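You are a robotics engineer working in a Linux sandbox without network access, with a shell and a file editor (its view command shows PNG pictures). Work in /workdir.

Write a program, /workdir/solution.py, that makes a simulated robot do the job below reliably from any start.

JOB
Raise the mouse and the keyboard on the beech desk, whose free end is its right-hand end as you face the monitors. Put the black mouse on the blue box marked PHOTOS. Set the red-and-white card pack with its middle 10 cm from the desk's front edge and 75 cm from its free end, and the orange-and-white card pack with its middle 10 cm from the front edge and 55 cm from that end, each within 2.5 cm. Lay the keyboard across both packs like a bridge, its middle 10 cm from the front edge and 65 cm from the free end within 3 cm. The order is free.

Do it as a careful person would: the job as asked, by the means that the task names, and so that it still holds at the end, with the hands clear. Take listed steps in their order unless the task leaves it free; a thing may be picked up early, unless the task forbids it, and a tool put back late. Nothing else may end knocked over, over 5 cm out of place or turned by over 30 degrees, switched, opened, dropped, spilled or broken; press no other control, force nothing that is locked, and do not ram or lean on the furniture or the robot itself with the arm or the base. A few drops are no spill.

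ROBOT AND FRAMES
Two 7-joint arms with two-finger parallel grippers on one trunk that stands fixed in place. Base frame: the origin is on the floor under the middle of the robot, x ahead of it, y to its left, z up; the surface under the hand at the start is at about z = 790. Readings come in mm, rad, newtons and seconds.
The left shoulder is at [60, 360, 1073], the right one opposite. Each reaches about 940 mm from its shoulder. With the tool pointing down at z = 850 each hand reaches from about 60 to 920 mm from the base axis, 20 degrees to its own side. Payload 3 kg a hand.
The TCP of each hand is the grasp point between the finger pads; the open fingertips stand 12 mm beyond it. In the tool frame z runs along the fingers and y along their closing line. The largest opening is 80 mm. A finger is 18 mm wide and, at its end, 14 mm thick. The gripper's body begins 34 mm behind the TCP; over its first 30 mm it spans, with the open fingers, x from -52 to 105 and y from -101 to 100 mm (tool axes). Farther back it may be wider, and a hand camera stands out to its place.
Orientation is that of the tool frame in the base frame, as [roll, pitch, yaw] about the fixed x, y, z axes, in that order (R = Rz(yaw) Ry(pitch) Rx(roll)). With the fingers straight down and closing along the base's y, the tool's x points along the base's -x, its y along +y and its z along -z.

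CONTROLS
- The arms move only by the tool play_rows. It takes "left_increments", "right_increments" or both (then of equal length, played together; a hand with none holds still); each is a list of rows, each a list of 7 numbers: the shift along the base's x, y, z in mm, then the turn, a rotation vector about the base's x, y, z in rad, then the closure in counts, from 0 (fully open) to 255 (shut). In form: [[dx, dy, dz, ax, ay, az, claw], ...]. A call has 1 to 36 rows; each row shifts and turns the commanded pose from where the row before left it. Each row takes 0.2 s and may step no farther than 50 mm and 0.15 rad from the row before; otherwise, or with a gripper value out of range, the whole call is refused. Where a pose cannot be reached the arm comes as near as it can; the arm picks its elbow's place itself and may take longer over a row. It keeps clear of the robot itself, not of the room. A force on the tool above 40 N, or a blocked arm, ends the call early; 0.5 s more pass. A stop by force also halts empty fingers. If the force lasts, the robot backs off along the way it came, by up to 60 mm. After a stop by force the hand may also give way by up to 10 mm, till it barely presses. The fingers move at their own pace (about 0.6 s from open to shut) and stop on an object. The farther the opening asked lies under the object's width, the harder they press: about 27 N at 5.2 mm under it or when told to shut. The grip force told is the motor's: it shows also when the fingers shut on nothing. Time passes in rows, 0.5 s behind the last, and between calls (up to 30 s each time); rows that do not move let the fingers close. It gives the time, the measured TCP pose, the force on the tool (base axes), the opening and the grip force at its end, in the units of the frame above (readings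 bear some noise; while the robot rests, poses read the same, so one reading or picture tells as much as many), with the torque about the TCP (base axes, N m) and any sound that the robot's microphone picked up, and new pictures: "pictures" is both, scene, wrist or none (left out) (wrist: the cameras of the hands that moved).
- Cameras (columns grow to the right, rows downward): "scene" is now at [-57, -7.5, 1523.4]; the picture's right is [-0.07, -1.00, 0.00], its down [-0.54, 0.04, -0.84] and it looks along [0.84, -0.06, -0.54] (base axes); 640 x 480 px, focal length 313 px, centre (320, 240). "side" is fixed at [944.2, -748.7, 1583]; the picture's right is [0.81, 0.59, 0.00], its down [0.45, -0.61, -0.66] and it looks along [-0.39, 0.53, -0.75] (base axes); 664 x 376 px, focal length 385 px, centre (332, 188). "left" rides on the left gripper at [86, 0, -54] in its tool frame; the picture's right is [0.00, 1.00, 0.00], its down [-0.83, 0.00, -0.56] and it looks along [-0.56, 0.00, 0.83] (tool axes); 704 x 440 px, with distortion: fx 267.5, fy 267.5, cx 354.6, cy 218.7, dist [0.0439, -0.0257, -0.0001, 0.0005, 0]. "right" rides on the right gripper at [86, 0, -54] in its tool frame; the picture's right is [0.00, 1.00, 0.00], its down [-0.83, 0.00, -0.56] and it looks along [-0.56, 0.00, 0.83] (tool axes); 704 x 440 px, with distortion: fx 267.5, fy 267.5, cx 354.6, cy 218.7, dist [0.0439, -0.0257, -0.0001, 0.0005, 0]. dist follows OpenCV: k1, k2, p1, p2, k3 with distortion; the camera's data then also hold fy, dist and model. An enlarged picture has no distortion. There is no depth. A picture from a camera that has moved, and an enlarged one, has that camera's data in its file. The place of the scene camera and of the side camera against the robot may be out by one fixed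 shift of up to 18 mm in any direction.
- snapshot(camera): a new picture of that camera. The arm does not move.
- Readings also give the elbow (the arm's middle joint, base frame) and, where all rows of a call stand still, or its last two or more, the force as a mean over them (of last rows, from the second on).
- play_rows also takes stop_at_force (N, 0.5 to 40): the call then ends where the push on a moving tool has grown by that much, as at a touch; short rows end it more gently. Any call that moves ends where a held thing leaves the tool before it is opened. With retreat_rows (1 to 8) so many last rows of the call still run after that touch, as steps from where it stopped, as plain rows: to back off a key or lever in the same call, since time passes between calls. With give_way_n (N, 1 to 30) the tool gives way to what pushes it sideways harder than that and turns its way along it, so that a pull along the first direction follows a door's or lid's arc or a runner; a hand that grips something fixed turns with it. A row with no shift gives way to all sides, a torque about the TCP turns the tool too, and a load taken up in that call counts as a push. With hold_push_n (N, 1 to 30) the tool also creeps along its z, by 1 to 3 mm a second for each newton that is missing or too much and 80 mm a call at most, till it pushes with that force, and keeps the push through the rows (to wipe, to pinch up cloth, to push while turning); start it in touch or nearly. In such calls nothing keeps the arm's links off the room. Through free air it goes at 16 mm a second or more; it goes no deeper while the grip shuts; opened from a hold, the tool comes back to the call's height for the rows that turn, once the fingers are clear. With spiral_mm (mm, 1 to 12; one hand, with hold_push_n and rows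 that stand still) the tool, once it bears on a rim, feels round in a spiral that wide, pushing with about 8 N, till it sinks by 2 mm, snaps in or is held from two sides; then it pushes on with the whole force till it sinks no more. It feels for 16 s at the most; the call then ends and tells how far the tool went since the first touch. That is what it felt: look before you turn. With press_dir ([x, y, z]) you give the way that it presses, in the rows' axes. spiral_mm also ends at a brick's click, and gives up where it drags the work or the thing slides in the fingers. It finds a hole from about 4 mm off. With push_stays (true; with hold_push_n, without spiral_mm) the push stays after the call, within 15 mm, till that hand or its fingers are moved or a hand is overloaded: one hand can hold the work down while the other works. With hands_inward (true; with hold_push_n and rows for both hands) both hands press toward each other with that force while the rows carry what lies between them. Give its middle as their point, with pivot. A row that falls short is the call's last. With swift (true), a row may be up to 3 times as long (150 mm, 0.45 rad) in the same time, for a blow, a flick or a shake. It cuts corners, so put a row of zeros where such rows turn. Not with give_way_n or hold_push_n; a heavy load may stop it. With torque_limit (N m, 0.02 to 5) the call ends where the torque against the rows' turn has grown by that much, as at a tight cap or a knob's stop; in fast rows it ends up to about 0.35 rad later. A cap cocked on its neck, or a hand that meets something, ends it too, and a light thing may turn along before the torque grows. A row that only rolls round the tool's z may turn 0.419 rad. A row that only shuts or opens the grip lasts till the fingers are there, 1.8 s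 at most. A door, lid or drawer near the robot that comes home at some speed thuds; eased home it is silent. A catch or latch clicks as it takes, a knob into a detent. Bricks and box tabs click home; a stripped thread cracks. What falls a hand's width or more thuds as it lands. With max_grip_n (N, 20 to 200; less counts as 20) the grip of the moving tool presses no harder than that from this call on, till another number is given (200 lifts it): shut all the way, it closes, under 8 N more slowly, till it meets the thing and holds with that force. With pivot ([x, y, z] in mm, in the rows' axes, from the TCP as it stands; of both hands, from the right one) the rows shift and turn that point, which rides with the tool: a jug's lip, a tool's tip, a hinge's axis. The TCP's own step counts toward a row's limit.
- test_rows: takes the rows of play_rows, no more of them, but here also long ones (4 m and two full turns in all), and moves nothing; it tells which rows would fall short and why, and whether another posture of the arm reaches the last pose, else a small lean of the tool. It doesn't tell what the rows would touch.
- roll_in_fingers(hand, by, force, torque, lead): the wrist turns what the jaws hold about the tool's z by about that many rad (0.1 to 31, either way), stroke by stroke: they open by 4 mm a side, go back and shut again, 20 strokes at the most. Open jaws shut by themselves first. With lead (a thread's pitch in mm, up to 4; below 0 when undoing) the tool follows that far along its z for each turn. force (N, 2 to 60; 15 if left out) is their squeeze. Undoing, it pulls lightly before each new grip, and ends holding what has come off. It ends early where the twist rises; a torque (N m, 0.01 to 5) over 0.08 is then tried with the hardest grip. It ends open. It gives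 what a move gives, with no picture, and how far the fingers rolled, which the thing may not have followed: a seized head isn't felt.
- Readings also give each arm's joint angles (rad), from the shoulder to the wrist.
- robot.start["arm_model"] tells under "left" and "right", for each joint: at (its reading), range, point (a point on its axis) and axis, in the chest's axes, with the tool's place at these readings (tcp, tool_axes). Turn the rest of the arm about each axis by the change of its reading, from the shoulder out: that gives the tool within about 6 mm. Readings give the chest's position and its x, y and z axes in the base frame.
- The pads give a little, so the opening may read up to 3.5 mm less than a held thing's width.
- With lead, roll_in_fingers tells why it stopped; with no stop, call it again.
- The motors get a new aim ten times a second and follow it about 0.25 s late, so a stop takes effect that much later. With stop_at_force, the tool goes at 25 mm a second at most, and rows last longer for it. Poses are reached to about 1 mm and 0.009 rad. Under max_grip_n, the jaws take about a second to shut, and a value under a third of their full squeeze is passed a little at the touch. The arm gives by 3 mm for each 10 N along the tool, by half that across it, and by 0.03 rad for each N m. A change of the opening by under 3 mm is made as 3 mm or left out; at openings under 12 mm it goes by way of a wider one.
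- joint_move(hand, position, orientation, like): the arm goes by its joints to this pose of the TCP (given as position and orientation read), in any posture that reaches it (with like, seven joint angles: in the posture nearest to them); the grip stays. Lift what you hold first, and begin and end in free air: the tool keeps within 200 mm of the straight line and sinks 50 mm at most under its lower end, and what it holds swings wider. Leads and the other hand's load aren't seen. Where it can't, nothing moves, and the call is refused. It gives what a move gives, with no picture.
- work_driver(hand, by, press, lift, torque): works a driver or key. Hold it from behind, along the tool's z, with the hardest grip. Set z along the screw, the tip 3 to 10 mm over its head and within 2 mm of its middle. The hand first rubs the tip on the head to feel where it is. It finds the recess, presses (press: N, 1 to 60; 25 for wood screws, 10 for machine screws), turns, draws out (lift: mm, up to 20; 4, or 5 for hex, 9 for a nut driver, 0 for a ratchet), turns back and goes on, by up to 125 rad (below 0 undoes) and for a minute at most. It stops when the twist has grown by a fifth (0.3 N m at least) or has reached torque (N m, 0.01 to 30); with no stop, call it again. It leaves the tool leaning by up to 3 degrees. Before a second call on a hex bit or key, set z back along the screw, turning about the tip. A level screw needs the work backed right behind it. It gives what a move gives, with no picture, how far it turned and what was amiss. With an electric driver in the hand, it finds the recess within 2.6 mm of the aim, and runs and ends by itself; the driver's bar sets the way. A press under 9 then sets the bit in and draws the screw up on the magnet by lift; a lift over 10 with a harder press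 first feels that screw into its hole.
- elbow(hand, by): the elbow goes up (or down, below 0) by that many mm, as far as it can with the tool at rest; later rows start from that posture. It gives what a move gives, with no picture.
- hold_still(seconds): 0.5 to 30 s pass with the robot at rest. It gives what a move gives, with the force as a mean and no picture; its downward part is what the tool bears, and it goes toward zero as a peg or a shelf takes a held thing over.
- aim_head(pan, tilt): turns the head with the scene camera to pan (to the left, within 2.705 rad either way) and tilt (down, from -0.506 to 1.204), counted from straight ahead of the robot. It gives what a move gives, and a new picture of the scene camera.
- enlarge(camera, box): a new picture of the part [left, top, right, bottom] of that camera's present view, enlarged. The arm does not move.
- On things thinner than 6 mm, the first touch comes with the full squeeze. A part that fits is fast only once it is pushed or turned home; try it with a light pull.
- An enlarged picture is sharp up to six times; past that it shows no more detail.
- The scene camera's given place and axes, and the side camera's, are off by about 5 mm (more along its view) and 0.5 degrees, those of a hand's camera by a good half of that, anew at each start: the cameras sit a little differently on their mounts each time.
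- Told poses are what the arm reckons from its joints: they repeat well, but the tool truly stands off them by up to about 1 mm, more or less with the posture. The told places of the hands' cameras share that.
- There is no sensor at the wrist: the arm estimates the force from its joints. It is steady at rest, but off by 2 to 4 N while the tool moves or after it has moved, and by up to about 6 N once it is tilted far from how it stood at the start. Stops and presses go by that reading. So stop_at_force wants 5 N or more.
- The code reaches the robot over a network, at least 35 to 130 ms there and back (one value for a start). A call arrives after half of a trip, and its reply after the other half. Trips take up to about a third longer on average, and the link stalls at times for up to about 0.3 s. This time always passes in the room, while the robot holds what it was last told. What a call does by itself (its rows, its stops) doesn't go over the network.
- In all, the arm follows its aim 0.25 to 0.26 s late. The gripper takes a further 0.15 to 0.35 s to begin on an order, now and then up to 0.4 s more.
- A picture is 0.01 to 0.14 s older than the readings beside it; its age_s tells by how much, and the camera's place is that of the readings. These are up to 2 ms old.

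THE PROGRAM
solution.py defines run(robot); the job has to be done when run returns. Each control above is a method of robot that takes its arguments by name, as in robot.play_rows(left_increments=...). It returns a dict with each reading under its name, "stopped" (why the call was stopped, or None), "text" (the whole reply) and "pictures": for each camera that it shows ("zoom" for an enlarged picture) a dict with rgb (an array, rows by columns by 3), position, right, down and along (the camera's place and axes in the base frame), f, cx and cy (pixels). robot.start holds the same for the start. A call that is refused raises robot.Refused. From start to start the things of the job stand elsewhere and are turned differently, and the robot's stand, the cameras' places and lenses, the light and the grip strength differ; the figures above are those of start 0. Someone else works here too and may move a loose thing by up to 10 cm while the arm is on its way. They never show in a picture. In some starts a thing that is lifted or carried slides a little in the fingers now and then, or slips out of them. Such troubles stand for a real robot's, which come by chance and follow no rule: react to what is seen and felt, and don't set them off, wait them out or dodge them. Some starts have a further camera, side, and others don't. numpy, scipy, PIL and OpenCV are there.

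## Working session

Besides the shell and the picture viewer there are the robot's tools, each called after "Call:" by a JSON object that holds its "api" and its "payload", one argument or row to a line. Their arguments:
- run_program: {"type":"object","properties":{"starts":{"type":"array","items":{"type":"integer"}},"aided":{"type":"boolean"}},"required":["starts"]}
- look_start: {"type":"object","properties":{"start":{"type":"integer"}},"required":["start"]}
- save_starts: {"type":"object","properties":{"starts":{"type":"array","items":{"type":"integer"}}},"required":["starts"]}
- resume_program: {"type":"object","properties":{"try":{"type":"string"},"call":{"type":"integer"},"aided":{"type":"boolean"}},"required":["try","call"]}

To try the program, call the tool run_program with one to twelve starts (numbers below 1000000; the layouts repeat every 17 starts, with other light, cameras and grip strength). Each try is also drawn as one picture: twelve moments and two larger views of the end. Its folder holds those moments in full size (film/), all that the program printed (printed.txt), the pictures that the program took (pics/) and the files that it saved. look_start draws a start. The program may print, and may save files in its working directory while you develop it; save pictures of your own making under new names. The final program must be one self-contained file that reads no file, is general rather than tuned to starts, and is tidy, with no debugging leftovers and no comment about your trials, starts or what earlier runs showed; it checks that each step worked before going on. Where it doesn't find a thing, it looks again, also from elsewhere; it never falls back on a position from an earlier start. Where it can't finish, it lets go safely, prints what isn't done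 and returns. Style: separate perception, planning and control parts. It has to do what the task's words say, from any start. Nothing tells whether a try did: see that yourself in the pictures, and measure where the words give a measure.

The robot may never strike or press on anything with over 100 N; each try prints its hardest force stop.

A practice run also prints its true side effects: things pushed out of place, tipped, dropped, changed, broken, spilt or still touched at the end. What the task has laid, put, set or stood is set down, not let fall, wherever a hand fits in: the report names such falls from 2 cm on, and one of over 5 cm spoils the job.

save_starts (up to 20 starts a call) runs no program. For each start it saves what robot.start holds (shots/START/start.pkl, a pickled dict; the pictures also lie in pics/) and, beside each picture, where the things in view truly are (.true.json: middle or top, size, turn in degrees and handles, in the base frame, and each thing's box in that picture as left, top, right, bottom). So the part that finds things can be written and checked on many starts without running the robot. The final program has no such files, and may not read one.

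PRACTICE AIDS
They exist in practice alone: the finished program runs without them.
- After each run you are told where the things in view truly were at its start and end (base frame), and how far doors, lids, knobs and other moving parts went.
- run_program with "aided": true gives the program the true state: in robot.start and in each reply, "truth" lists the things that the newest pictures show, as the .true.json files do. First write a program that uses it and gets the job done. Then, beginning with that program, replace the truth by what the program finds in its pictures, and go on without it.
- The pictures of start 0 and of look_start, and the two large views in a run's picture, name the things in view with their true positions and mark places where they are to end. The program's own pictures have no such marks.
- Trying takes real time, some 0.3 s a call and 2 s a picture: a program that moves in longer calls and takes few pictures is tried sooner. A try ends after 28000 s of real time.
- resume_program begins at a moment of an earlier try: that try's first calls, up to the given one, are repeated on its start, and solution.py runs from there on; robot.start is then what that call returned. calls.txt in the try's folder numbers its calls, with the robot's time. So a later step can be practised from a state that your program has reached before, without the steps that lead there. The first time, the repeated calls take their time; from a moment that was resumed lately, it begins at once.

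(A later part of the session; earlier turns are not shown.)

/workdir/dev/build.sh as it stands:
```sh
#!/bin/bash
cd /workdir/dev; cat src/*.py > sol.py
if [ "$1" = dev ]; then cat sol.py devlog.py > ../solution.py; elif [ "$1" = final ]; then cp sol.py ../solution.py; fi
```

View /workdir/dev/cmp_extra.png

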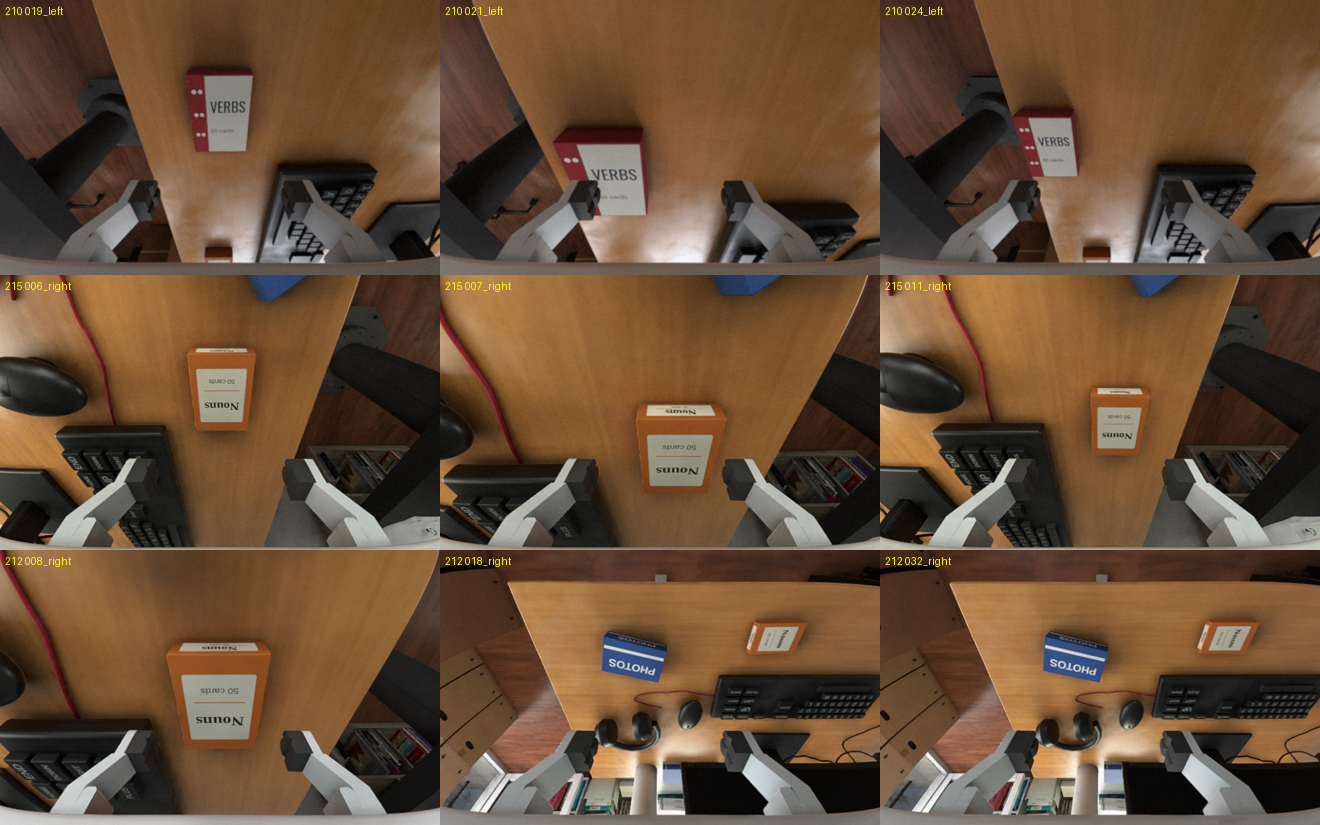

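Call:
{"api": "run_program", "payload": {
  "starts": [216,217,218,219,220,31337,70011,314159,654321,999983]
}}

```text
start 216: the program ran to its end; ended at 121 s after 53 calls; force stops 0; side effects: none; picture: runs/021_start216/film.png
truly, at the start (base frame, mm): computer mouse middle [880.0, -285.0, 810.0], turned -100.0 degrees; photo box middle [674.0, -510.0, 810.0], turned -118.0 degrees; flash card pack middle [652.0, 288.0, 801.0], turned 0.0 degrees; beech desk top [910.0, 170.0, 790.0], turned -90.0 degrees; flash card pack middle [650.0, -260.0, 801.0], turned 0.0 degrees; keyboard middle [820.0, -10.0, 803.0], turned -90.0 degrees; keyboard space key middle [777.0, 80.0, 818.0], slid to -0.0 (shut 0.0, open 2.0); keyboard key v middle [803.0, 106.0, 818.0], slid to -0.0 (shut 0.0, open 2.0); keyboard key b middle [803.0, 86.0, 818.0], slid to -0.0 (shut 0.0, open 2.0); keyboard key c middle [803.0, 125.0, 818.0], slid to -0.0 (shut 0.0, open 2.0); keyboard key n middle [803.0, 67.0, 818.0], slid to -0.0 (shut 0.0, open 2.0); keyboard key x middle [803.0, 145.0, 818.0], slid to -0.0 (shut 0.0, open 2.0); keyboard key m middle [803.0, 47.0, 818.0], slid to -0.0 (shut 0.0, open 2.0); keyboard key y middle [803.0, 164.0, 817.0], slid to -0.0 (shut 0.0, open 2.0); keyboard key g middle [825.0, 93.0, 818.0], slid to -0.0 (shut 0.0, open 2.0); keyboard key f middle [825.0, 113.0, 818.0], slid to -0.0 (shut 0.0, open 2.0)
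truly, at the end (base frame, mm): computer mouse middle [672.0, -512.0, 850.0], turned -29.0 degrees; photo box middle [674.0, -510.0, 810.0], turned -118.0 degrees; flash card pack middle [659.0, 90.0, 801.0], turned 0.0 degrees; beech desk top [910.0, 170.0, 790.0], turned -90.0 degrees; flash card pack middle [659.0, -113.0, 801.0], turned 0.0 degrees; keyboard middle [660.0, -8.0, 823.0], turned -91.0 degrees; keyboard key y middle [646.0, 166.0, 839.0], slid to -0.0 (shut 0.0, open 2.0); keyboard key a middle [668.0, 172.0, 839.0], slid to -0.0 (shut 0.0, open 2.0); keyboard key q middle [691.0, 179.0, 839.0], slid to -0.0 (shut 0.0, open 2.0); keyboard key x middle [645.0, 146.0, 839.0], slid to -0.0 (shut 0.0, open 2.0); keyboard key s middle [668.0, 153.0, 839.0], slid to -0.0 (shut 0.0, open 2.0); keyboard key w middle [690.0, 159.0, 839.0], slid to -0.0 (shut 0.0, open 2.0); keyboard key one middle [714.0, 185.0, 839.0], slid to -0.0 (shut 0.0, open 2.0); keyboard key c middle [645.0, 127.0, 839.0], slid to -0.0 (shut 0.0, open 2.0); keyboard key d middle [667.0, 133.0, 839.0], slid to -0.0 (shut 0.0, open 2.0); keyboard key two middle [713.0, 166.0, 839.0], slid to -0.0 (shut 0.0, open 2.0)
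truly, parts that move: keyboard space key slides from 0 (shut) to 2 (open) mm: -0 at the start, -0 to -0 on the way, -0 at the end; keyboard key v slides from 0 (shut) to 2 (open) mm: -0 at the start, -0 to -0 on the way, -0 at the end; keyboard key b slides from 0 (shut) to 2 (open) mm: -0 at the start, -0 to -0 on the way, -0 at the end; keyboard key c slides from 0 (shut) to 2 (open) mm: -0 at the start, -0 to -0 on the way, -0 at the end; keyboard key n slides from 0 (shut) to 2 (open) mm: -0 at the start, -0 to -0 on the way, -0 at the end; keyboard key x slides from 0 (shut) to 2 (open) mm: -0 at the start, -0 to -0 on the way, -0 at the end; keyboard key m slides from 0 (shut) to 2 (open) mm: -0 at the start, -0 to -0 on the way, -0 at the end; keyboard key y slides from 0 (shut) to 2 (open) mm: -0 at the start, -0 to -0 on the way, -0 at the end
Done: the mouse and the keyboard are raised.

start 217: the program ran to its end; ended at 117 s after 47 calls; force stops 0; side effects: none; picture: runs/021_start217/film.png
truly, at the start (base frame, mm): computer mouse middle [830.0, -285.0, 810.0], turned -100.0 degrees; photo box middle [612.0, -519.0, 810.0], turned -96.0 degrees; flash card pack middle [624.0, 280.0, 801.0], turned 0.0 degrees; beech desk top [860.0, 170.0, 790.0], turned -90.0 degrees; flash card pack middle [636.0, -253.0, 801.0], turned 0.0 degrees; keyboard middle [770.0, -10.0, 803.0], turned -90.0 degrees; keyboard space key middle [727.0, 80.0, 818.0], slid to -0.0 (shut 0.0, open 2.0); keyboard key x middle [753.0, 145.0, 818.0], slid to -0.0 (shut 0.0, open 2.0); keyboard key y middle [753.0, 164.0, 817.0], slid to -0.0 (shut 0.0, open 2.0); keyboard key c middle [753.0, 125.0, 818.0], slid to -0.0 (shut 0.0, open 2.0);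 keyboard key v middle [753.0, 106.0, 818.0], slid to -0.0 (shut 0.0, open 2.0); keyboard key b middle [753.0, 86.0, 818.0], slid to -0.0 (shut 0.0, open 2.0); keyboard key s middle [775.0, 152.0, 817.0], slid to -0.0 (shut 0.0, open 2.0); keyboard key d middle [775.0, 132.0, 818.0], slid to -0.0 (shut 0.0, open 2.0); keyboard key a middle [775.0, 171.0, 817.0], slid to -0.0 (shut 0.0, open 2.0); keyboard key n middle [753.0, 67.0, 818.0], slid to -0.0 (shut 0.0, open 2.0)
truly, at the end (base frame, mm): computer mouse middle [615.0, -525.0, 850.0], turned -9.0 degrees; photo box middle [612.0, -519.0, 810.0], turned -97.0 degrees; flash card pack middle [612.0, 97.0, 801.0], turned -1.0 degrees; beech desk top [860.0, 170.0, 790.0], turned -90.0 degrees; flash card pack middle [612.0, -108.0, 801.0], turned 0.0 degrees; keyboard middle [608.0, -4.0, 823.0], turned -91.0 degrees; keyboard key y middle [593.0, 170.0, 839.0], slid to -0.0 (shut 0.0, open 2.0); keyboard key a middle [616.0, 177.0, 839.0], slid to -0.0 (shut 0.0, open 2.0); keyboard key q middle [638.0, 183.0, 839.0], slid to -0.0 (shut 0.0, open 2.0); keyboard key x middle [593.0, 150.0, 839.0], slid to -0.0 (shut 0.0, open 2.0); keyboard key s middle [615.0, 157.0, 839.0], slid to -0.0 (shut 0.0, open 2.0); keyboard key w middle [638.0, 164.0, 839.0], slid to -0.0 (shut 0.0, open 2.0); keyboard key one middle [661.0, 190.0, 839.0], slid to -0.0 (shut 0.0, open 2.0); keyboard key d middle [615.0, 138.0, 839.0], slid to -0.0 (shut 0.0, open 2.0); keyboard key c middle [593.0, 131.0, 839.0], slid to -0.0 (shut 0.0, open 2.0); keyboard key two middle [661.0, 171.0, 839.0], slid to -0.0 (shut 0.0, open 2.0)
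truly, parts that move: keyboard space key slides from 0 (shut) to 2 (open) mm: -0 at the start, -0 to -0 on the way, -0 at the end; keyboard key x slides from 0 (shut) to 2 (open) mm: -0 at the start, -0 to -0 on the way, -0 at the end; keyboard key y slides from 0 (shut) to 2 (open) mm: -0 at the start, -0 to -0 on the way, -0 at the end; keyboard key c slides from 0 (shut) to 2 (open) mm: -0 at the start, -0 to -0 on the way, -0 at the end; keyboard key v slides from 0 (shut) to 2 (open) mm: -0 at the start, -0 to -0 on the way, -0 at the end; keyboard key b slides from 0 (shut) to 2 (open) mm: -0 at the start, -0 to -0 on the way, -0 at the end; keyboard key s slides from 0 (shut) to 2 (open) mm: -0 at the start, -0 to -0 on the way, -0 at the end; keyboard key d slides from 0 (shut) to 2 (open) mm: -0 at the start, -0 to -0 on the way, -0 at the end
Done: the mouse and the keyboard are raised.

start 218: the program ran to its end; ended at 115 s after 47 calls; force stops 0; side effects: none; picture: runs/021_start218/film.png
truly, at the start (base frame, mm): computer mouse middle [880.0, -185.0, 810.0], turned -100.0 degrees; photo box middle [631.0, -382.0, 810.0], turned 139.0 degrees; flash card pack middle [670.0, 390.0, 801.0], turned 0.0 degrees; flash card pack middle [650.0, -160.0, 801.0], turned 0.0 degrees; keyboard middle [818.0, 98.0, 803.0], turned -90.0 degrees; keyboard minus key middle [784.0, -77.0, 820.0], slid to -0.0 (shut 0.0, open 2.0); keyboard space key middle [775.0, 188.0, 818.0], slid to -0.0 (shut 0.0, open 2.0); keyboard plus key middle [784.0, -37.0, 820.0], slid to -0.0 (shut 0.0, open 2.0); keyboard right key middle [812.0, -77.0, 820.0], slid to -0.0 (shut 0.0, open 2.0); keyboard key x middle [801.0, 253.0, 817.0], slid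 to -0.0 (shut 0.0, open 2.0); keyboard key c middle [801.0, 233.0, 818.0], slid to -0.0 (shut 0.0, open 2.0); audio lead middle [827.0, -251.0, 793.0]; keyboard key y middle [801.0, 272.0, 817.0], slid to -0.0 (shut 0.0, open 2.0); keyboard key v middle [801.0, 214.0, 818.0], slid to -0.0 (shut 0.0, open 2.0); keyboard key b middle [801.0, 194.0, 818.0], slid to -0.0 (shut 0.0, open 2.0); keyboard key n middle [801.0, 175.0, 818.0], slid to -0.0 (shut 0.0, open 2.0)
truly, at the end (base frame, mm): computer mouse middle [628.0, -378.0, 850.0], turned -132.0 degrees; photo box middle [631.0, -382.0, 810.0], turned 139.0 degrees; flash card pack middle [664.0, 195.0, 801.0], turned 0.0 degrees; beech desk top [910.0, 270.0, 790.0], turned -90.0 degrees; flash card pack middle [664.0, -12.0, 801.0], turned 0.0 degrees; keyboard middle [660.0, 90.0, 823.0], turned -90.0 degrees; keyboard key y middle [644.0, 264.0, 839.0], slid to -0.0 (shut 0.0, open 2.0); keyboard key a middle [666.0, 271.0, 839.0], slid to -0.0 (shut 0.0, open 2.0); keyboard key q middle [689.0, 278.0, 839.0], slid to -0.0 (shut 0.0, open 2.0); keyboard key s middle [666.0, 251.0, 839.0], slid to -0.0 (shut 0.0, open 2.0); keyboard key x middle [644.0, 244.0, 839.0], slid to -0.0 (shut 0.0, open 2.0); keyboard key w middle [689.0, 258.0, 839.0], slid to -0.0 (shut 0.0, open 2.0); keyboard key one middle [711.0, 284.0, 839.0], slid to -0.0 (shut 0.0, open 2.0); keyboard key d middle [666.0, 232.0, 839.0], slid to -0.0 (shut 0.0, open 2.0); keyboard key two middle [711.0, 265.0, 839.0], slid to -0.0 (shut 0.0, open 2.0); keyboard key c middle [643.0, 225.0, 839.0], slid to -0.0 (shut 0.0, open 2.0)
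truly, parts that move: keyboard minus key slides from 0 (shut) to 2 (open) mm: -0 at the start, -0 to -0 on the way, -0 at the end; keyboard space key slides from 0 (shut) to 2 (open) mm: -0 at the start, -0 to -0 on the way, -0 at the end; keyboard plus key slides from 0 (shut) to 2 (open) mm: -0 at the start, -0 to -0 on the way, -0 at the end; keyboard right key slides from 0 (shut) to 2 (open) mm: -0 at the start, -0 to -0 on the way, -0 at the end; keyboard key x slides from 0 (shut) to 2 (open) mm: -0 at the start, -0 to -0 on the way, -0 at the end; keyboard key c slides from 0 (shut) to 2 (open) mm: -0 at the start, -0 to -0 on the way, -0 at the end; keyboard key y slides from 0 (shut) to 2 (open) mm: -0 at the start, -0 to -0 on the way, -0 at the end; keyboard key v slides from 0 (shut) to 2 (open) mm: -0 at the start, -0 to -0 on the way, -0 at the end
Done: the mouse and the keyboard are raised.

start 219: the program ran to its end; ended at 117 s after 48 calls; force stops 1, the hardest at 40 N; side effects: none; picture: runs/021_start219/film.png
truly, at the start (base frame, mm): computer mouse middle [830.0, -235.0, 810.0], turned -100.0 degrees; photo box middle [545.0, -481.0, 810.0], turned 95.0 degrees; flash card pack middle [607.0, 364.0, 801.0], turned 0.0 degrees; beech desk top [860.0, 220.0, 790.0], turned -90.0 degrees; flash card pack middle [593.0, -221.0, 801.0], turned 0.0 degrees; keyboard middle [750.0, 44.0, 803.0], turned -90.0 degrees; keyboard key y middle [733.0, 218.0, 817.0], slid to -0.0 (shut 0.0, open 2.0); keyboard key x middle [733.0, 198.0, 817.0], slid to -0.0 (shut 0.0, open 2.0); keyboard key c middle [733.0, 179.0, 818.0], slid to -0.0 (shut 0.0, open 2.0); keyboard space key middle [707.0, 134.0, 818.0], slid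 to -0.0 (shut 0.0, open 2.0); keyboard key v middle [733.0, 159.0, 818.0], slid to -0.0 (shut 0.0, open 2.0); keyboard key a middle [755.0, 225.0, 817.0], slid to -0.0 (shut 0.0, open 2.0); keyboard key s middle [755.0, 205.0, 817.0], slid to -0.0 (shut 0.0, open 2.0); keyboard key d middle [755.0, 186.0, 818.0], slid to -0.0 (shut 0.0, open 2.0); keyboard key b middle [733.0, 140.0, 818.0], slid to -0.0 (shut 0.0, open 2.0); keyboard key f middle [755.0, 166.0, 818.0], slid to -0.0 (shut 0.0, open 2.0)
truly, at the end (base frame, mm): computer mouse middle [539.0, -480.0, 850.0], turned 7.0 degrees; photo box middle [545.0, -481.0, 810.0], turned 95.0 degrees; flash card pack middle [606.0, 142.0, 801.0], turned 0.0 degrees; beech desk top [860.0, 220.0, 790.0], turned -90.0 degrees; flash card pack middle [605.0, -56.0, 801.0], turned 0.0 degrees; keyboard middle [608.0, 40.0, 823.0], turned -90.0 degrees; keyboard key y middle [591.0, 214.0, 839.0], slid to -0.0 (shut 0.0, open 2.0); keyboard key a middle [614.0, 221.0, 839.0], slid to -0.0 (shut 0.0, open 2.0); keyboard key q middle [637.0, 228.0, 839.0], slid to -0.0 (shut 0.0, open 2.0); keyboard key x middle [591.0, 195.0, 839.0], slid to -0.0 (shut 0.0, open 2.0); keyboard key s middle [614.0, 202.0, 839.0], slid to -0.0 (shut 0.0, open 2.0); keyboard key w middle [636.0, 208.0, 839.0], slid to -0.0 (shut 0.0, open 2.0); keyboard key one middle [659.0, 235.0, 839.0], slid to -0.0 (shut 0.0, open 2.0); keyboard key d middle [614.0, 182.0, 839.0], slid to -0.0 (shut 0.0, open 2.0); keyboard key c middle [591.0, 175.0, 839.0], slid to -0.0 (shut 0.0, open 2.0); keyboard key two middle [659.0, 215.0, 839.0], slid to -0.0 (shut 0.0, open 2.0)
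truly, parts that move: keyboard key y slides from 0 (shut) to 2 (open) mm: -0 at the start, -0 to -0 on the way, -0 at the end; keyboard key x slides from 0 (shut) to 2 (open) mm: -0 at the start, -0 to -0 on the way, -0 at the end; keyboard key c slides from 0 (shut) to 2 (open) mm: -0 at the start, -0 to -0 on the way, -0 at the end; keyboard space key slides from 0 (shut) to 2 (open) mm: -0 at the start, -0 to -0 on the way, -0 at the end; keyboard key v slides from 0 (shut) to 2 (open) mm: -0 at the start, -0 to -0 on the way, -0 at the end; keyboard key a slides from 0 (shut) to 2 (open) mm: -0 at the start, -0 to -0 on the way, -0 at the end; keyboard key s slides from 0 (shut) to 2 (open) mm: -0 at the start, -0 to -0 on the way, -0 at the end; keyboard key d slides from 0 (shut) to 2 (open) mm: -0 at the start, -0 to -0 on the way, -0 at the end
Done: the mouse and the keyboard are raised.

start 220: the program ran to its end; ended at 132 s after 54 calls; force stops 0; side effects: none; picture: runs/021_start220/film.png
truly, at the start (base frame, mm): computer mouse middle [830.0, -185.0, 810.0], turned -100.0 degrees; photo box middle [693.0, -372.0, 810.0], turned -84.0 degrees; flash card pack middle [637.0, 387.0, 801.0], turned 0.0 degrees; beech desk top [860.0, 270.0, 790.0], turned -90.0 degrees; flash card pack middle [614.0, -142.0, 801.0], turned 0.0 degrees; keyboard middle [770.0, 90.0, 803.0], turned -90.0 degrees; keyboard key y middle [753.0, 264.0, 817.0], slid to -0.0 (shut 0.0, open 2.0); keyboard space key middle [727.0, 180.0, 818.0], slid to -0.0 (shut 0.0, open 2.0); keyboard key x middle [753.0, 245.0, 818.0], slid to -0.0 (shut 0.0, open 2.0); keyboard key c middle [753.0, 225.0, 818.0], slid to -0.0 (shut 0.0, open 2.0);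 keyboard key v middle [753.0, 206.0, 818.0], slid to -0.0 (shut 0.0, open 2.0); keyboard key b middle [753.0, 186.0, 818.0], slid to -0.0 (shut 0.0, open 2.0); keyboard key a middle [775.0, 271.0, 817.0], slid to -0.0 (shut 0.0, open 2.0); keyboard key s middle [775.0, 252.0, 817.0], slid to -0.0 (shut 0.0, open 2.0); keyboard key d middle [775.0, 232.0, 818.0], slid to -0.0 (shut 0.0, open 2.0); keyboard key n middle [753.0, 167.0, 818.0], slid to -0.0 (shut 0.0, open 2.0)
truly, at the end (base frame, mm): computer mouse middle [697.0, -376.0, 850.0], turned 5.0 degrees; photo box middle [693.0, -372.0, 810.0], turned -84.0 degrees; flash card pack middle [611.0, 195.0, 801.0], turned 0.0 degrees; beech desk top [860.0, 270.0, 790.0], turned -90.0 degrees; flash card pack middle [612.0, -8.0, 801.0], turned 0.0 degrees; keyboard middle [608.0, 93.0, 823.0], turned -91.0 degrees; keyboard key y middle [592.0, 267.0, 839.0], slid to -0.0 (shut 0.0, open 2.0); keyboard key a middle [615.0, 274.0, 839.0], slid to -0.0 (shut 0.0, open 2.0); keyboard key q middle [637.0, 281.0, 839.0], slid to -0.0 (shut 0.0, open 2.0); keyboard key x middle [592.0, 248.0, 839.0], slid to -0.0 (shut 0.0, open 2.0); keyboard key s middle [615.0, 255.0, 839.0], slid to -0.0 (shut 0.0, open 2.0); keyboard key w middle [637.0, 262.0, 839.0], slid to -0.0 (shut 0.0, open 2.0); keyboard key one middle [660.0, 288.0, 839.0], slid to -0.0 (shut 0.0, open 2.0); keyboard key d middle [614.0, 235.0, 839.0], slid to -0.0 (shut 0.0, open 2.0); keyboard key c middle [592.0, 229.0, 839.0], slid to -0.0 (shut 0.0, open 2.0); keyboard key two middle [660.0, 268.0, 839.0], slid to -0.0 (shut 0.0, open 2.0)
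truly, parts that move: keyboard key y slides from 0 (shut) to 2 (open) mm: -0 at the start, -0 to -0 on the way, -0 at the end; keyboard space key slides from 0 (shut) to 2 (open) mm: -0 at the start, -0 to -0 on the way, -0 at the end; keyboard key x slides from 0 (shut) to 2 (open) mm: -0 at the start, -0 to -0 on the way, -0 at the end; keyboard key c slides from 0 (shut) to 2 (open) mm: -0 at the start, -0 to -0 on the way, -0 at the end; keyboard key v slides from 0 (shut) to 2 (open) mm: -0 at the start, -0 to -0 on the way, -0 at the end; keyboard key b slides from 0 (shut) to 2 (open) mm: -0 at the start, -0 to -0 on the way, -0 at the end; keyboard key a slides from 0 (shut) to 2 (open) mm: -0 at the start, -0 to -0 on the way, -0 at the end; keyboard key s slides from 0 (shut) to 2 (open) mm: -0 at the start, -0 to -0 on the way, -0 at the end
Looking again: a move was stopped: stopped in row 8 (left hand): the held thing left the tool; the commanded pose is now the measured one.
Done: the mouse and the keyboard are raised.

start 31337: the program ran to its end; ended at 115 s after 47 calls; force stops 0; side effects: none; picture: runs/021_start31337/film.png
truly, at the start (base frame, mm): computer mouse middle [830.0, -185.0, 810.0], turned -100.0 degrees; photo box middle [632.0, -397.0, 810.0], turned -111.0 degrees; flash card pack middle [620.0, 390.0, 801.0], turned 0.0 degrees; beech desk top [860.0, 270.0, 790.0], turned -90.0 degrees; flash card pack middle [585.0, -152.0, 801.0], turned 0.0 degrees; keyboard middle [770.0, 90.0, 803.0], turned -90.0 degrees; keyboard space key middle [727.0, 180.0, 818.0], slid to -0.0 (shut 0.0, open 2.0); keyboard key c middle [753.0, 225.0, 818.0], slid to -0.0 (shut 0.0, open 2.0); keyboard key v middle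 [753.0, 206.0, 818.0], slid to -0.0 (shut 0.0, open 2.0); keyboard key x middle [753.0, 245.0, 818.0], slid to -0.0 (shut 0.0, open 2.0); keyboard key b middle [753.0, 186.0, 818.0], slid to -0.0 (shut 0.0, open 2.0); keyboard key y middle [753.0, 264.0, 817.0], slid to -0.0 (shut 0.0, open 2.0); keyboard key n middle [753.0, 167.0, 818.0], slid to -0.0 (shut 0.0, open 2.0); keyboard key m middle [753.0, 147.0, 818.0], slid to -0.0 (shut 0.0, open 2.0); keyboard key f middle [775.0, 213.0, 818.0], slid to -0.0 (shut 0.0, open 2.0); keyboard key d middle [775.0, 232.0, 818.0], slid to -0.0 (shut 0.0, open 2.0)
truly, at the end (base frame, mm): computer mouse middle [628.0, -399.0, 850.0], turned -21.0 degrees; photo box middle [632.0, -397.0, 810.0], turned -111.0 degrees; flash card pack middle [611.0, 188.0, 801.0], turned 0.0 degrees; beech desk top [860.0, 270.0, 790.0], turned -90.0 degrees; flash card pack middle [610.0, -16.0, 801.0], turned -1.0 degrees; keyboard middle [609.0, 85.0, 823.0], turned -90.0 degrees; keyboard key y middle [593.0, 259.0, 839.0], slid to -0.0 (shut 0.0, open 2.0); keyboard key a middle [616.0, 266.0, 839.0], slid to -0.0 (shut 0.0, open 2.0); keyboard key q middle [638.0, 273.0, 839.0], slid to -0.0 (shut 0.0, open 2.0); keyboard key s middle [615.0, 246.0, 839.0], slid to -0.0 (shut 0.0, open 2.0); keyboard key x middle [593.0, 239.0, 839.0], slid to -0.0 (shut 0.0, open 2.0); keyboard key w middle [638.0, 253.0, 839.0], slid to -0.0 (shut 0.0, open 2.0); keyboard key one middle [661.0, 279.0, 839.0], slid to -0.0 (shut 0.0, open 2.0); keyboard key d middle [615.0, 227.0, 839.0], slid to -0.0 (shut 0.0, open 2.0); keyboard key two middle [661.0, 260.0, 839.0], slid to -0.0 (shut 0.0, open 2.0); keyboard key c middle [593.0, 220.0, 839.0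], slid to -0.0 (shut 0.0, open 2.0)
truly, parts that move: keyboard space key slides from 0 (shut) to 2 (open) mm: -0 at the start, -0 to -0 on the way, -0 at the end; keyboard key c slides from 0 (shut) to 2 (open) mm: -0 at the start, -0 to -0 on the way, -0 at the end; keyboard key v slides from 0 (shut) to 2 (open) mm: -0 at the start, -0 to -0 on the way, -0 at the end; keyboard key x slides from 0 (shut) to 2 (open) mm: -0 at the start, -0 to -0 on the way, -0 at the end; keyboard key b slides from 0 (shut) to 2 (open) mm: -0 at the start, -0 to -0 on the way, -0 at the end; keyboard key y slides from 0 (shut) to 2 (open) mm: -0 at the start, -0 to -0 on the way, -0 at the end; keyboard key n slides from 0 (shut) to 2 (open) mm: -0 at the start, -0 to -0 on the way, -0 at the end; keyboard key m slides from 0 (shut) to 2 (open) mm: -0 at the start, -0 to -0 on the way, -0 at the end
Done: the mouse and the keyboard are raised.

start 70011: the program ran to its end; ended at 164 s after 74 calls; force stops 0; side effects: none; picture: runs/021_start70011/film.png
truly, at the start (base frame, mm): computer mouse middle [830.0, -185.0, 810.0], turned -100.0 degrees; photo box middle [562.0, -275.0, 810.0], turned -164.0 degrees; flash card pack middle [608.0, 388.0, 801.0], turned 0.0 degrees; beech desk top [860.0, 270.0, 790.0], turned -90.0 degrees; flash card pack middle [622.0, -140.0, 801.0], turned 0.0 degrees; keyboard middle [770.0, 90.0, 803.0], turned -90.0 degrees; keyboard space key middle [727.0, 180.0, 818.0], slid to -0.0 (shut 0.0, open 2.0); keyboard key y middle [753.0, 264.0, 817.0], slid to -0.0 (shut 0.0, open 2.0); keyboard key x middle [753.0, 245.0, 818.0], slid to -0.0 (shut 0.0, open 2.0); keyboard key c middle [753.0, 225.0, 818.0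], slid to -0.0 (shut 0.0, open 2.0); keyboard key v middle [753.0, 206.0, 818.0], slid to -0.0 (shut 0.0, open 2.0); keyboard key b middle [753.0, 186.0, 818.0], slid to -0.0 (shut 0.0, open 2.0); keyboard key n middle [753.0, 167.0, 818.0], slid to -0.0 (shut 0.0, open 2.0); keyboard key s middle [775.0, 252.0, 817.0], slid to -0.0 (shut 0.0, open 2.0); keyboard key a middle [775.0, 271.0, 817.0], slid to -0.0 (shut 0.0, open 2.0); keyboard key d middle [775.0, 232.0, 818.0], slid to -0.0 (shut 0.0, open 2.0)
truly, at the end (base frame, mm): computer mouse middle [556.0, -276.0, 850.0], turned -74.0 degrees; photo box middle [562.0, -275.0, 810.0], turned -164.0 degrees; flash card pack middle [610.0, 194.0, 801.0], turned 0.0 degrees; beech desk top [860.0, 270.0, 790.0], turned -90.0 degrees; flash card pack middle [609.0, -8.0, 801.0], turned 0.0 degrees; keyboard middle [610.0, 90.0, 823.0], turned -89.0 degrees; keyboard key y middle [591.0, 264.0, 839.0], slid to -0.0 (shut 0.0, open 2.0); keyboard key a middle [613.0, 271.0, 839.0], slid to -0.0 (shut 0.0, open 2.0); keyboard key q middle [636.0, 278.0, 839.0], slid to -0.0 (shut 0.0, open 2.0); keyboard key s middle [614.0, 251.0, 839.0], slid to -0.0 (shut 0.0, open 2.0); keyboard key x middle [591.0, 244.0, 839.0], slid to -0.0 (shut 0.0, open 2.0); keyboard key w middle [636.0, 259.0, 839.0], slid to -0.0 (shut 0.0, open 2.0); keyboard key one middle [658.0, 285.0, 839.0], slid to -0.0 (shut 0.0, open 2.0); keyboard key d middle [614.0, 232.0, 839.0], slid to -0.0 (shut 0.0, open 2.0); keyboard key two middle [658.0, 266.0, 839.0], slid to -0.0 (shut 0.0, open 2.0); keyboard key c middle [591.0, 225.0, 839.0], slid to -0.0 (shut 0.0, open 2.0)
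truly, parts that move: keyboard space key slides from 0 (shut) to 2 (open) mm: -0 at the start, -0 to -0 on the way, -0 at the end; keyboard key y slides from 0 (shut) to 2 (open) mm: -0 at the start, -0 to -0 on the way, -0 at the end; keyboard key x slides from 0 (shut) to 2 (open) mm: -0 at the start, -0 to -0 on the way, -0 at the end; keyboard key c slides from 0 (shut) to 2 (open) mm: -0 at the start, -0 to -0 on the way, -0 at the end; keyboard key v slides from 0 (shut) to 2 (open) mm: -0 at the start, -0 to -0 on the way, -0 at the end; keyboard key b slides from 0 (shut) to 2 (open) mm: -0 at the start, -0 to -0 on the way, -0 at the end; keyboard key n slides from 0 (shut) to 2 (open) mm: -0 at the start, -0 to -0 on the way, -0 at the end; keyboard key s slides from 0 (shut) to 2 (open) mm: -0 at the start, -0 to -0 on the way, -0 at the end
Done: the mouse and the keyboard are raised.

start 314159: the program ran to its end; ended at 111 s after 45 calls; force stops 0; side effects: none; picture: runs/021_start314159/film.png
truly, at the start (base frame, mm): computer mouse middle [830.0, -185.0, 810.0], turned -100.0 degrees; photo box middle [693.0, -372.0, 810.0], turned -84.0 degrees; flash card pack middle [637.0, 387.0, 801.0], turned 0.0 degrees; beech desk top [860.0, 270.0, 790.0], turned -90.0 degrees; flash card pack middle [614.0, -142.0, 801.0], turned 0.0 degrees; keyboard middle [770.0, 90.0, 803.0], turned -90.0 degrees; audio lead middle [776.0, -251.0, 792.0]; keyboard space key middle [727.0, 180.0, 818.0], slid to -0.0 (shut 0.0, open 2.0); keyboard key x middle [753.0, 245.0, 818.0], slid to -0.0 (shut 0.0, open 2.0); keyboard key y middle [753.0, 264.0, 817.0], slid to -0.0 (shut 0.0, open 2.0); keyboard key c middle [753.0, 225.0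, 818.0], slid to -0.0 (shut 0.0, open 2.0); keyboard key v middle [753.0, 206.0, 818.0], slid to -0.0 (shut 0.0, open 2.0); keyboard key b middle [753.0, 186.0, 818.0], slid to -0.0 (shut 0.0, open 2.0); keyboard key n middle [753.0, 167.0, 818.0], slid to -0.0 (shut 0.0, open 2.0); keyboard minus key middle [736.0, -85.0, 820.0], slid to -0.0 (shut 0.0, open 2.0); keyboard key s middle [775.0, 252.0, 817.0], slid to -0.0 (shut 0.0, open 2.0)
truly, at the end (base frame, mm): computer mouse middle [691.0, -375.0, 850.0], turned 6.0 degrees; photo box middle [693.0, -372.0, 810.0], turned -84.0 degrees; flash card pack middle [607.0, 189.0, 801.0], turned 0.0 degrees; beech desk top [860.0, 270.0, 790.0], turned -90.0 degrees; flash card pack middle [607.0, -13.0, 801.0], turned 0.0 degrees; keyboard middle [606.0, 88.0, 823.0], turned -91.0 degrees; keyboard key y middle [592.0, 262.0, 839.0], slid to -0.0 (shut 0.0, open 2.0); keyboard key a middle [614.0, 269.0, 839.0], slid to -0.0 (shut 0.0, open 2.0); keyboard key q middle [637.0, 275.0, 839.0], slid to -0.0 (shut 0.0, open 2.0); keyboard key x middle [591.0, 243.0, 839.0], slid to -0.0 (shut 0.0, open 2.0); keyboard key s middle [614.0, 249.0, 839.0], slid to -0.0 (shut 0.0, open 2.0); keyboard key w middle [637.0, 256.0, 839.0], slid to -0.0 (shut 0.0, open 2.0); keyboard key one middle [659.0, 282.0, 839.0], slid to -0.0 (shut 0.0, open 2.0); keyboard key d middle [614.0, 230.0, 839.0], slid to -0.0 (shut 0.0, open 2.0); keyboard key c middle [591.0, 223.0, 839.0], slid to -0.0 (shut 0.0, open 2.0); keyboard key two middle [659.0, 262.0, 839.0], slid to -0.0 (shut 0.0, open 2.0)
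truly, parts that move: keyboard space key slides from 0 (shut) to 2 (open) mm: -0 at the start, -0 to -0 on the way, -0 at the end; keyboard key x slides from 0 (shut) to 2 (open) mm: -0 at the start, -0 to -0 on the way, -0 at the end; keyboard key y slides from 0 (shut) to 2 (open) mm: -0 at the start, -0 to -0 on the way, -0 at the end; keyboard key c slides from 0 (shut) to 2 (open) mm: -0 at the start, -0 to -0 on the way, -0 at the end; keyboard key v slides from 0 (shut) to 2 (open) mm: -0 at the start, -0 to -0 on the way, -0 at the end; keyboard key b slides from 0 (shut) to 2 (open) mm: -0 at the start, -0 to -0 on the way, -0 at the end; keyboard key n slides from 0 (shut) to 2 (open) mm: -0 at the start, -0 to -0 on the way, -0 at the end; keyboard minus key slides from 0 (shut) to 2 (open) mm: -0 at the start, -0 to -0 on the way, -0 at the end
Done: the mouse and the keyboard are raised.

start 654321: the program ran to its end; ended at 112 s after 51 calls; force stops 0; side effects: none; picture: runs/021_start654321/film.png
truly, at the start (base frame, mm): computer mouse middle [830.0, -285.0, 810.0], turned -100.0 degrees; photo box middle [652.0, -428.0, 810.0], turned -104.0 degrees; flash card pack middle [610.0, 309.0, 801.0], turned 0.0 degrees; beech desk top [860.0, 170.0, 790.0], turned -90.0 degrees; flash card pack middle [639.0, -247.0, 801.0], turned 0.0 degrees; keyboard middle [770.0, -10.0, 803.0], turned -90.0 degrees; keyboard space key middle [727.0, 80.0, 818.0], slid to -0.0 (shut 0.0, open 2.0); keyboard key y middle [753.0, 164.0, 817.0], slid to -0.0 (shut 0.0, open 2.0); keyboard key x middle [753.0, 145.0, 818.0], slid to -0.0 (shut 0.0, open 2.0); keyboard key c middle [753.0, 125.0, 818.0], slid to -0.0 (shut 0.0,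 open 2.0); keyboard key v middle [753.0, 106.0, 818.0], slid to -0.0 (shut 0.0, open 2.0); keyboard key b middle [753.0, 86.0, 818.0], slid to -0.0 (shut 0.0, open 2.0); keyboard key a middle [775.0, 171.0, 817.0], slid to -0.0 (shut 0.0, open 2.0); keyboard key s middle [775.0, 152.0, 817.0], slid to -0.0 (shut 0.0, open 2.0); keyboard key d middle [775.0, 132.0, 818.0], slid to -0.0 (shut 0.0, open 2.0); keyboard key n middle [753.0, 67.0, 818.0], slid to -0.0 (shut 0.0, open 2.0)
truly, at the end (base frame, mm): computer mouse middle [650.0, -433.0, 850.0], turned -12.0 degrees; photo box middle [652.0, -428.0, 810.0], turned -104.0 degrees; flash card pack middle [611.0, 85.0, 801.0], turned 0.0 degrees; beech desk top [860.0, 170.0, 790.0], turned -90.0 degrees; flash card pack middle [611.0, -117.0, 801.0], turned 0.0 degrees; keyboard middle [609.0, -17.0, 823.0], turned -90.0 degrees; keyboard key y middle [591.0, 157.0, 839.0], slid to -0.0 (shut 0.0, open 2.0); keyboard key a middle [614.0, 164.0, 839.0], slid to -0.0 (shut 0.0, open 2.0); keyboard key q middle [636.0, 171.0, 839.0], slid to -0.0 (shut 0.0, open 2.0); keyboard key s middle [614.0, 145.0, 839.0], slid to -0.0 (shut 0.0, open 2.0); keyboard key x middle [591.0, 138.0, 839.0], slid to -0.0 (shut 0.0, open 2.0); keyboard key w middle [636.0, 152.0, 839.0], slid to -0.0 (shut 0.0, open 2.0); keyboard key one middle [659.0, 178.0, 839.0], slid to -0.0 (shut 0.0, open 2.0); keyboard key d middle [614.0, 125.0, 839.0], slid to -0.0 (shut 0.0, open 2.0); keyboard key two middle [659.0, 159.0, 839.0], slid to -0.0 (shut 0.0, open 2.0); keyboard key c middle [591.0, 118.0, 839.0], slid to -0.0 (shut 0.0, open 2.0)
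truly, parts that move: keyboard space key slides from 0 (shut) to 2 (open) mm: -0 at the start, -0 to -0 on the way, -0 at the end; keyboard key y slides from 0 (shut) to 2 (open) mm: -0 at the start, -0 to -0 on the way, -0 at the end; keyboard key x slides from 0 (shut) to 2 (open) mm: -0 at the start, -0 to -0 on the way, -0 at the end; keyboard key c slides from 0 (shut) to 2 (open) mm: -0 at the start, -0 to -0 on the way, -0 at the end; keyboard key v slides from 0 (shut) to 2 (open) mm: -0 at the start, -0 to -0 on the way, -0 at the end; keyboard key b slides from 0 (shut) to 2 (open) mm: -0 at the start, -0 to -0 on the way, -0 at the end; keyboard key a slides from 0 (shut) to 2 (open) mm: -0 at the start, -0 to -0 on the way, -0 at the end; keyboard key s slides from 0 (shut) to 2 (open) mm: -0 at the start, -0 to -0 on the way, -0 at the end
Done: the mouse and the keyboard are raised.

start 999983: the program ran to its end; ended at 121 s after 47 calls; force stops 0; side effects: none; picture: runs/021_start999983/film.png
truly, at the start (base frame, mm): computer mouse middle [830.0, -285.0, 810.0], turned -100.0 degrees; photo box middle [683.0, -592.0, 810.0], turned -81.0 degrees; flash card pack middle [621.0, 273.0, 801.0], turned 0.0 degrees; beech desk top [860.0, 170.0, 790.0], turned -90.0 degrees; flash card pack middle [608.0, -243.0, 801.0], turned 0.0 degrees; keyboard middle [785.0, -9.0, 803.0], turned -90.0 degrees; keyboard space key middle [742.0, 81.0, 818.0], slid to -0.0 (shut 0.0, open 2.0); keyboard key c middle [767.0, 126.0, 818.0], slid to -0.0 (shut 0.0, open 2.0); keyboard key x middle [767.0, 146.0, 817.0], slid to -0.0 (shut 0.0, open 2.0); keyboard key v middle [767.0, 107.0, 818.0], slid to -0.0 (shut 0.0, open 2.0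); keyboard key y middle [767.0, 165.0, 817.0], slid to -0.0 (shut 0.0, open 2.0); keyboard key b middle [767.0, 87.0, 818.0], slid to -0.0 (shut 0.0, open 2.0); keyboard key n middle [767.0, 68.0, 818.0], slid to -0.0 (shut 0.0, open 2.0); keyboard key m middle [767.0, 48.0, 818.0], slid to -0.0 (shut 0.0, open 2.0); keyboard key d middle [790.0, 133.0, 818.0], slid to -0.0 (shut 0.0, open 2.0); keyboard key f middle [790.0, 114.0, 818.0], slid to -0.0 (shut 0.0, open 2.0)
truly, at the end (base frame, mm): computer mouse middle [679.0, -590.0, 850.0], turned 8.0 degrees; photo box middle [683.0, -592.0, 810.0], turned -81.0 degrees; flash card pack middle [610.0, 92.0, 801.0], turned 1.0 degrees; beech desk top [860.0, 170.0, 790.0], turned -90.0 degrees; flash card pack middle [608.0, -107.0, 801.0], turned 0.0 degrees; keyboard middle [610.0, -9.0, 823.0], turned -90.0 degrees; keyboard key y middle [593.0, 165.0, 839.0], slid to -0.0 (shut 0.0, open 2.0); keyboard key a middle [616.0, 172.0, 839.0], slid to -0.0 (shut 0.0, open 2.0); keyboard key q middle [638.0, 179.0, 839.0], slid to -0.0 (shut 0.0, open 2.0); keyboard key x middle [593.0, 146.0, 839.0], slid to -0.0 (shut 0.0, open 2.0); keyboard key s middle [616.0, 153.0, 839.0], slid to -0.0 (shut 0.0, open 2.0); keyboard key w middle [638.0, 160.0, 839.0], slid to -0.0 (shut 0.0, open 2.0); keyboard key one middle [661.0, 186.0, 839.0], slid to -0.0 (shut 0.0, open 2.0); keyboard key d middle [615.0, 133.0, 839.0], slid to -0.0 (shut 0.0, open 2.0); keyboard key c middle [593.0, 126.0, 839.0], slid to -0.0 (shut 0.0, open 2.0); keyboard key two middle [661.0, 166.0, 839.0], slid to -0.0 (shut 0.0, open 2.0)
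truly, parts that move: keyboard space key slides from 0 (shut) to 2 (open) mm: -0 at the start, -0 to -0 on the way, -0 at the end; keyboard key c slides from 0 (shut) to 2 (open) mm: -0 at the start, -0 to -0 on the way, -0 at the end; keyboard key x slides from 0 (shut) to 2 (open) mm: -0 at the start, -0 to -0 on the way, -0 at the end; keyboard key v slides from 0 (shut) to 2 (open) mm: -0 at the start, -0 to -0 on the way, -0 at the end; keyboard key y slides from 0 (shut) to 2 (open) mm: -0 at the start, -0 to -0 on the way, -0 at the end; keyboard key b slides from 0 (shut) to 2 (open) mm: -0 at the start, -0 to -0 on the way, -0 at the end; keyboard key n slides from 0 (shut) to 2 (open) mm: -0 at the start, -0 to -0 on the way, -0 at the end; keyboard key m slides from 0 (shut) to 2 (open) mm: -0 at the start, -0 to -0 on the way, -0 at the end
Done: the mouse and the keyboard are raised.
```

```bash
cd /workdir; tail -16 runs/021_start219/calls.txt | tr '\n' ';'; echo; echo; tail -14 runs/021_start217/calls.txt | tr '\n' ';'; echo; ls runs/021_start70011/pics | grep png | tr '\n' ' ' | sed 's/.png//g'; dev/build.sh dev
```

```text
33 75.4 s play_rows;34 76.7 s play_rows;35 78.1 s play_rows;36 81.7 s play_rows;37 89.2 s play_rows;38 91.5 s play_rows;39 93.6 s play_rows;40 96.0 s play_rows;41 100.2 s play_rows;42 103.2 s play_rows;43 106.1 s play_rows;44 108.5 s play_rows;45 111.5 s play_rows;46 113.1 s play_rows;47 114.7 s play_rows;48 116.6 s play_rows;

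34 78.5 s play_rows;35 81.7 s play_rows;36 88.5 s play_rows;37 91.1 s play_rows;38 93.1 s play_rows;39 95.9 s play_rows;40 100.3 s play_rows;41 103.3 s play_rows;42 106.3 s play_rows;43 109.1 s play_rows;44 111.5 s play_rows;45 113.1 s play_rows;46 114.7 s play_rows;47 116.9 s play_rows;
000_left 000_right 000_scene 000_side 001_left 001_right 002_left 002_right 003_left 003_right 006_right 008_right 018_left 018_right 021_right 022_right 026_right 028_right 029_right 038_left 038_right 041_left 043_left 052_left 052_right 055_right 057_right 067_left 067_right 070_left 070_right 071_left 071_right 083_left 083_right 086_right 087_right 093_right 098_left 098_right 
```

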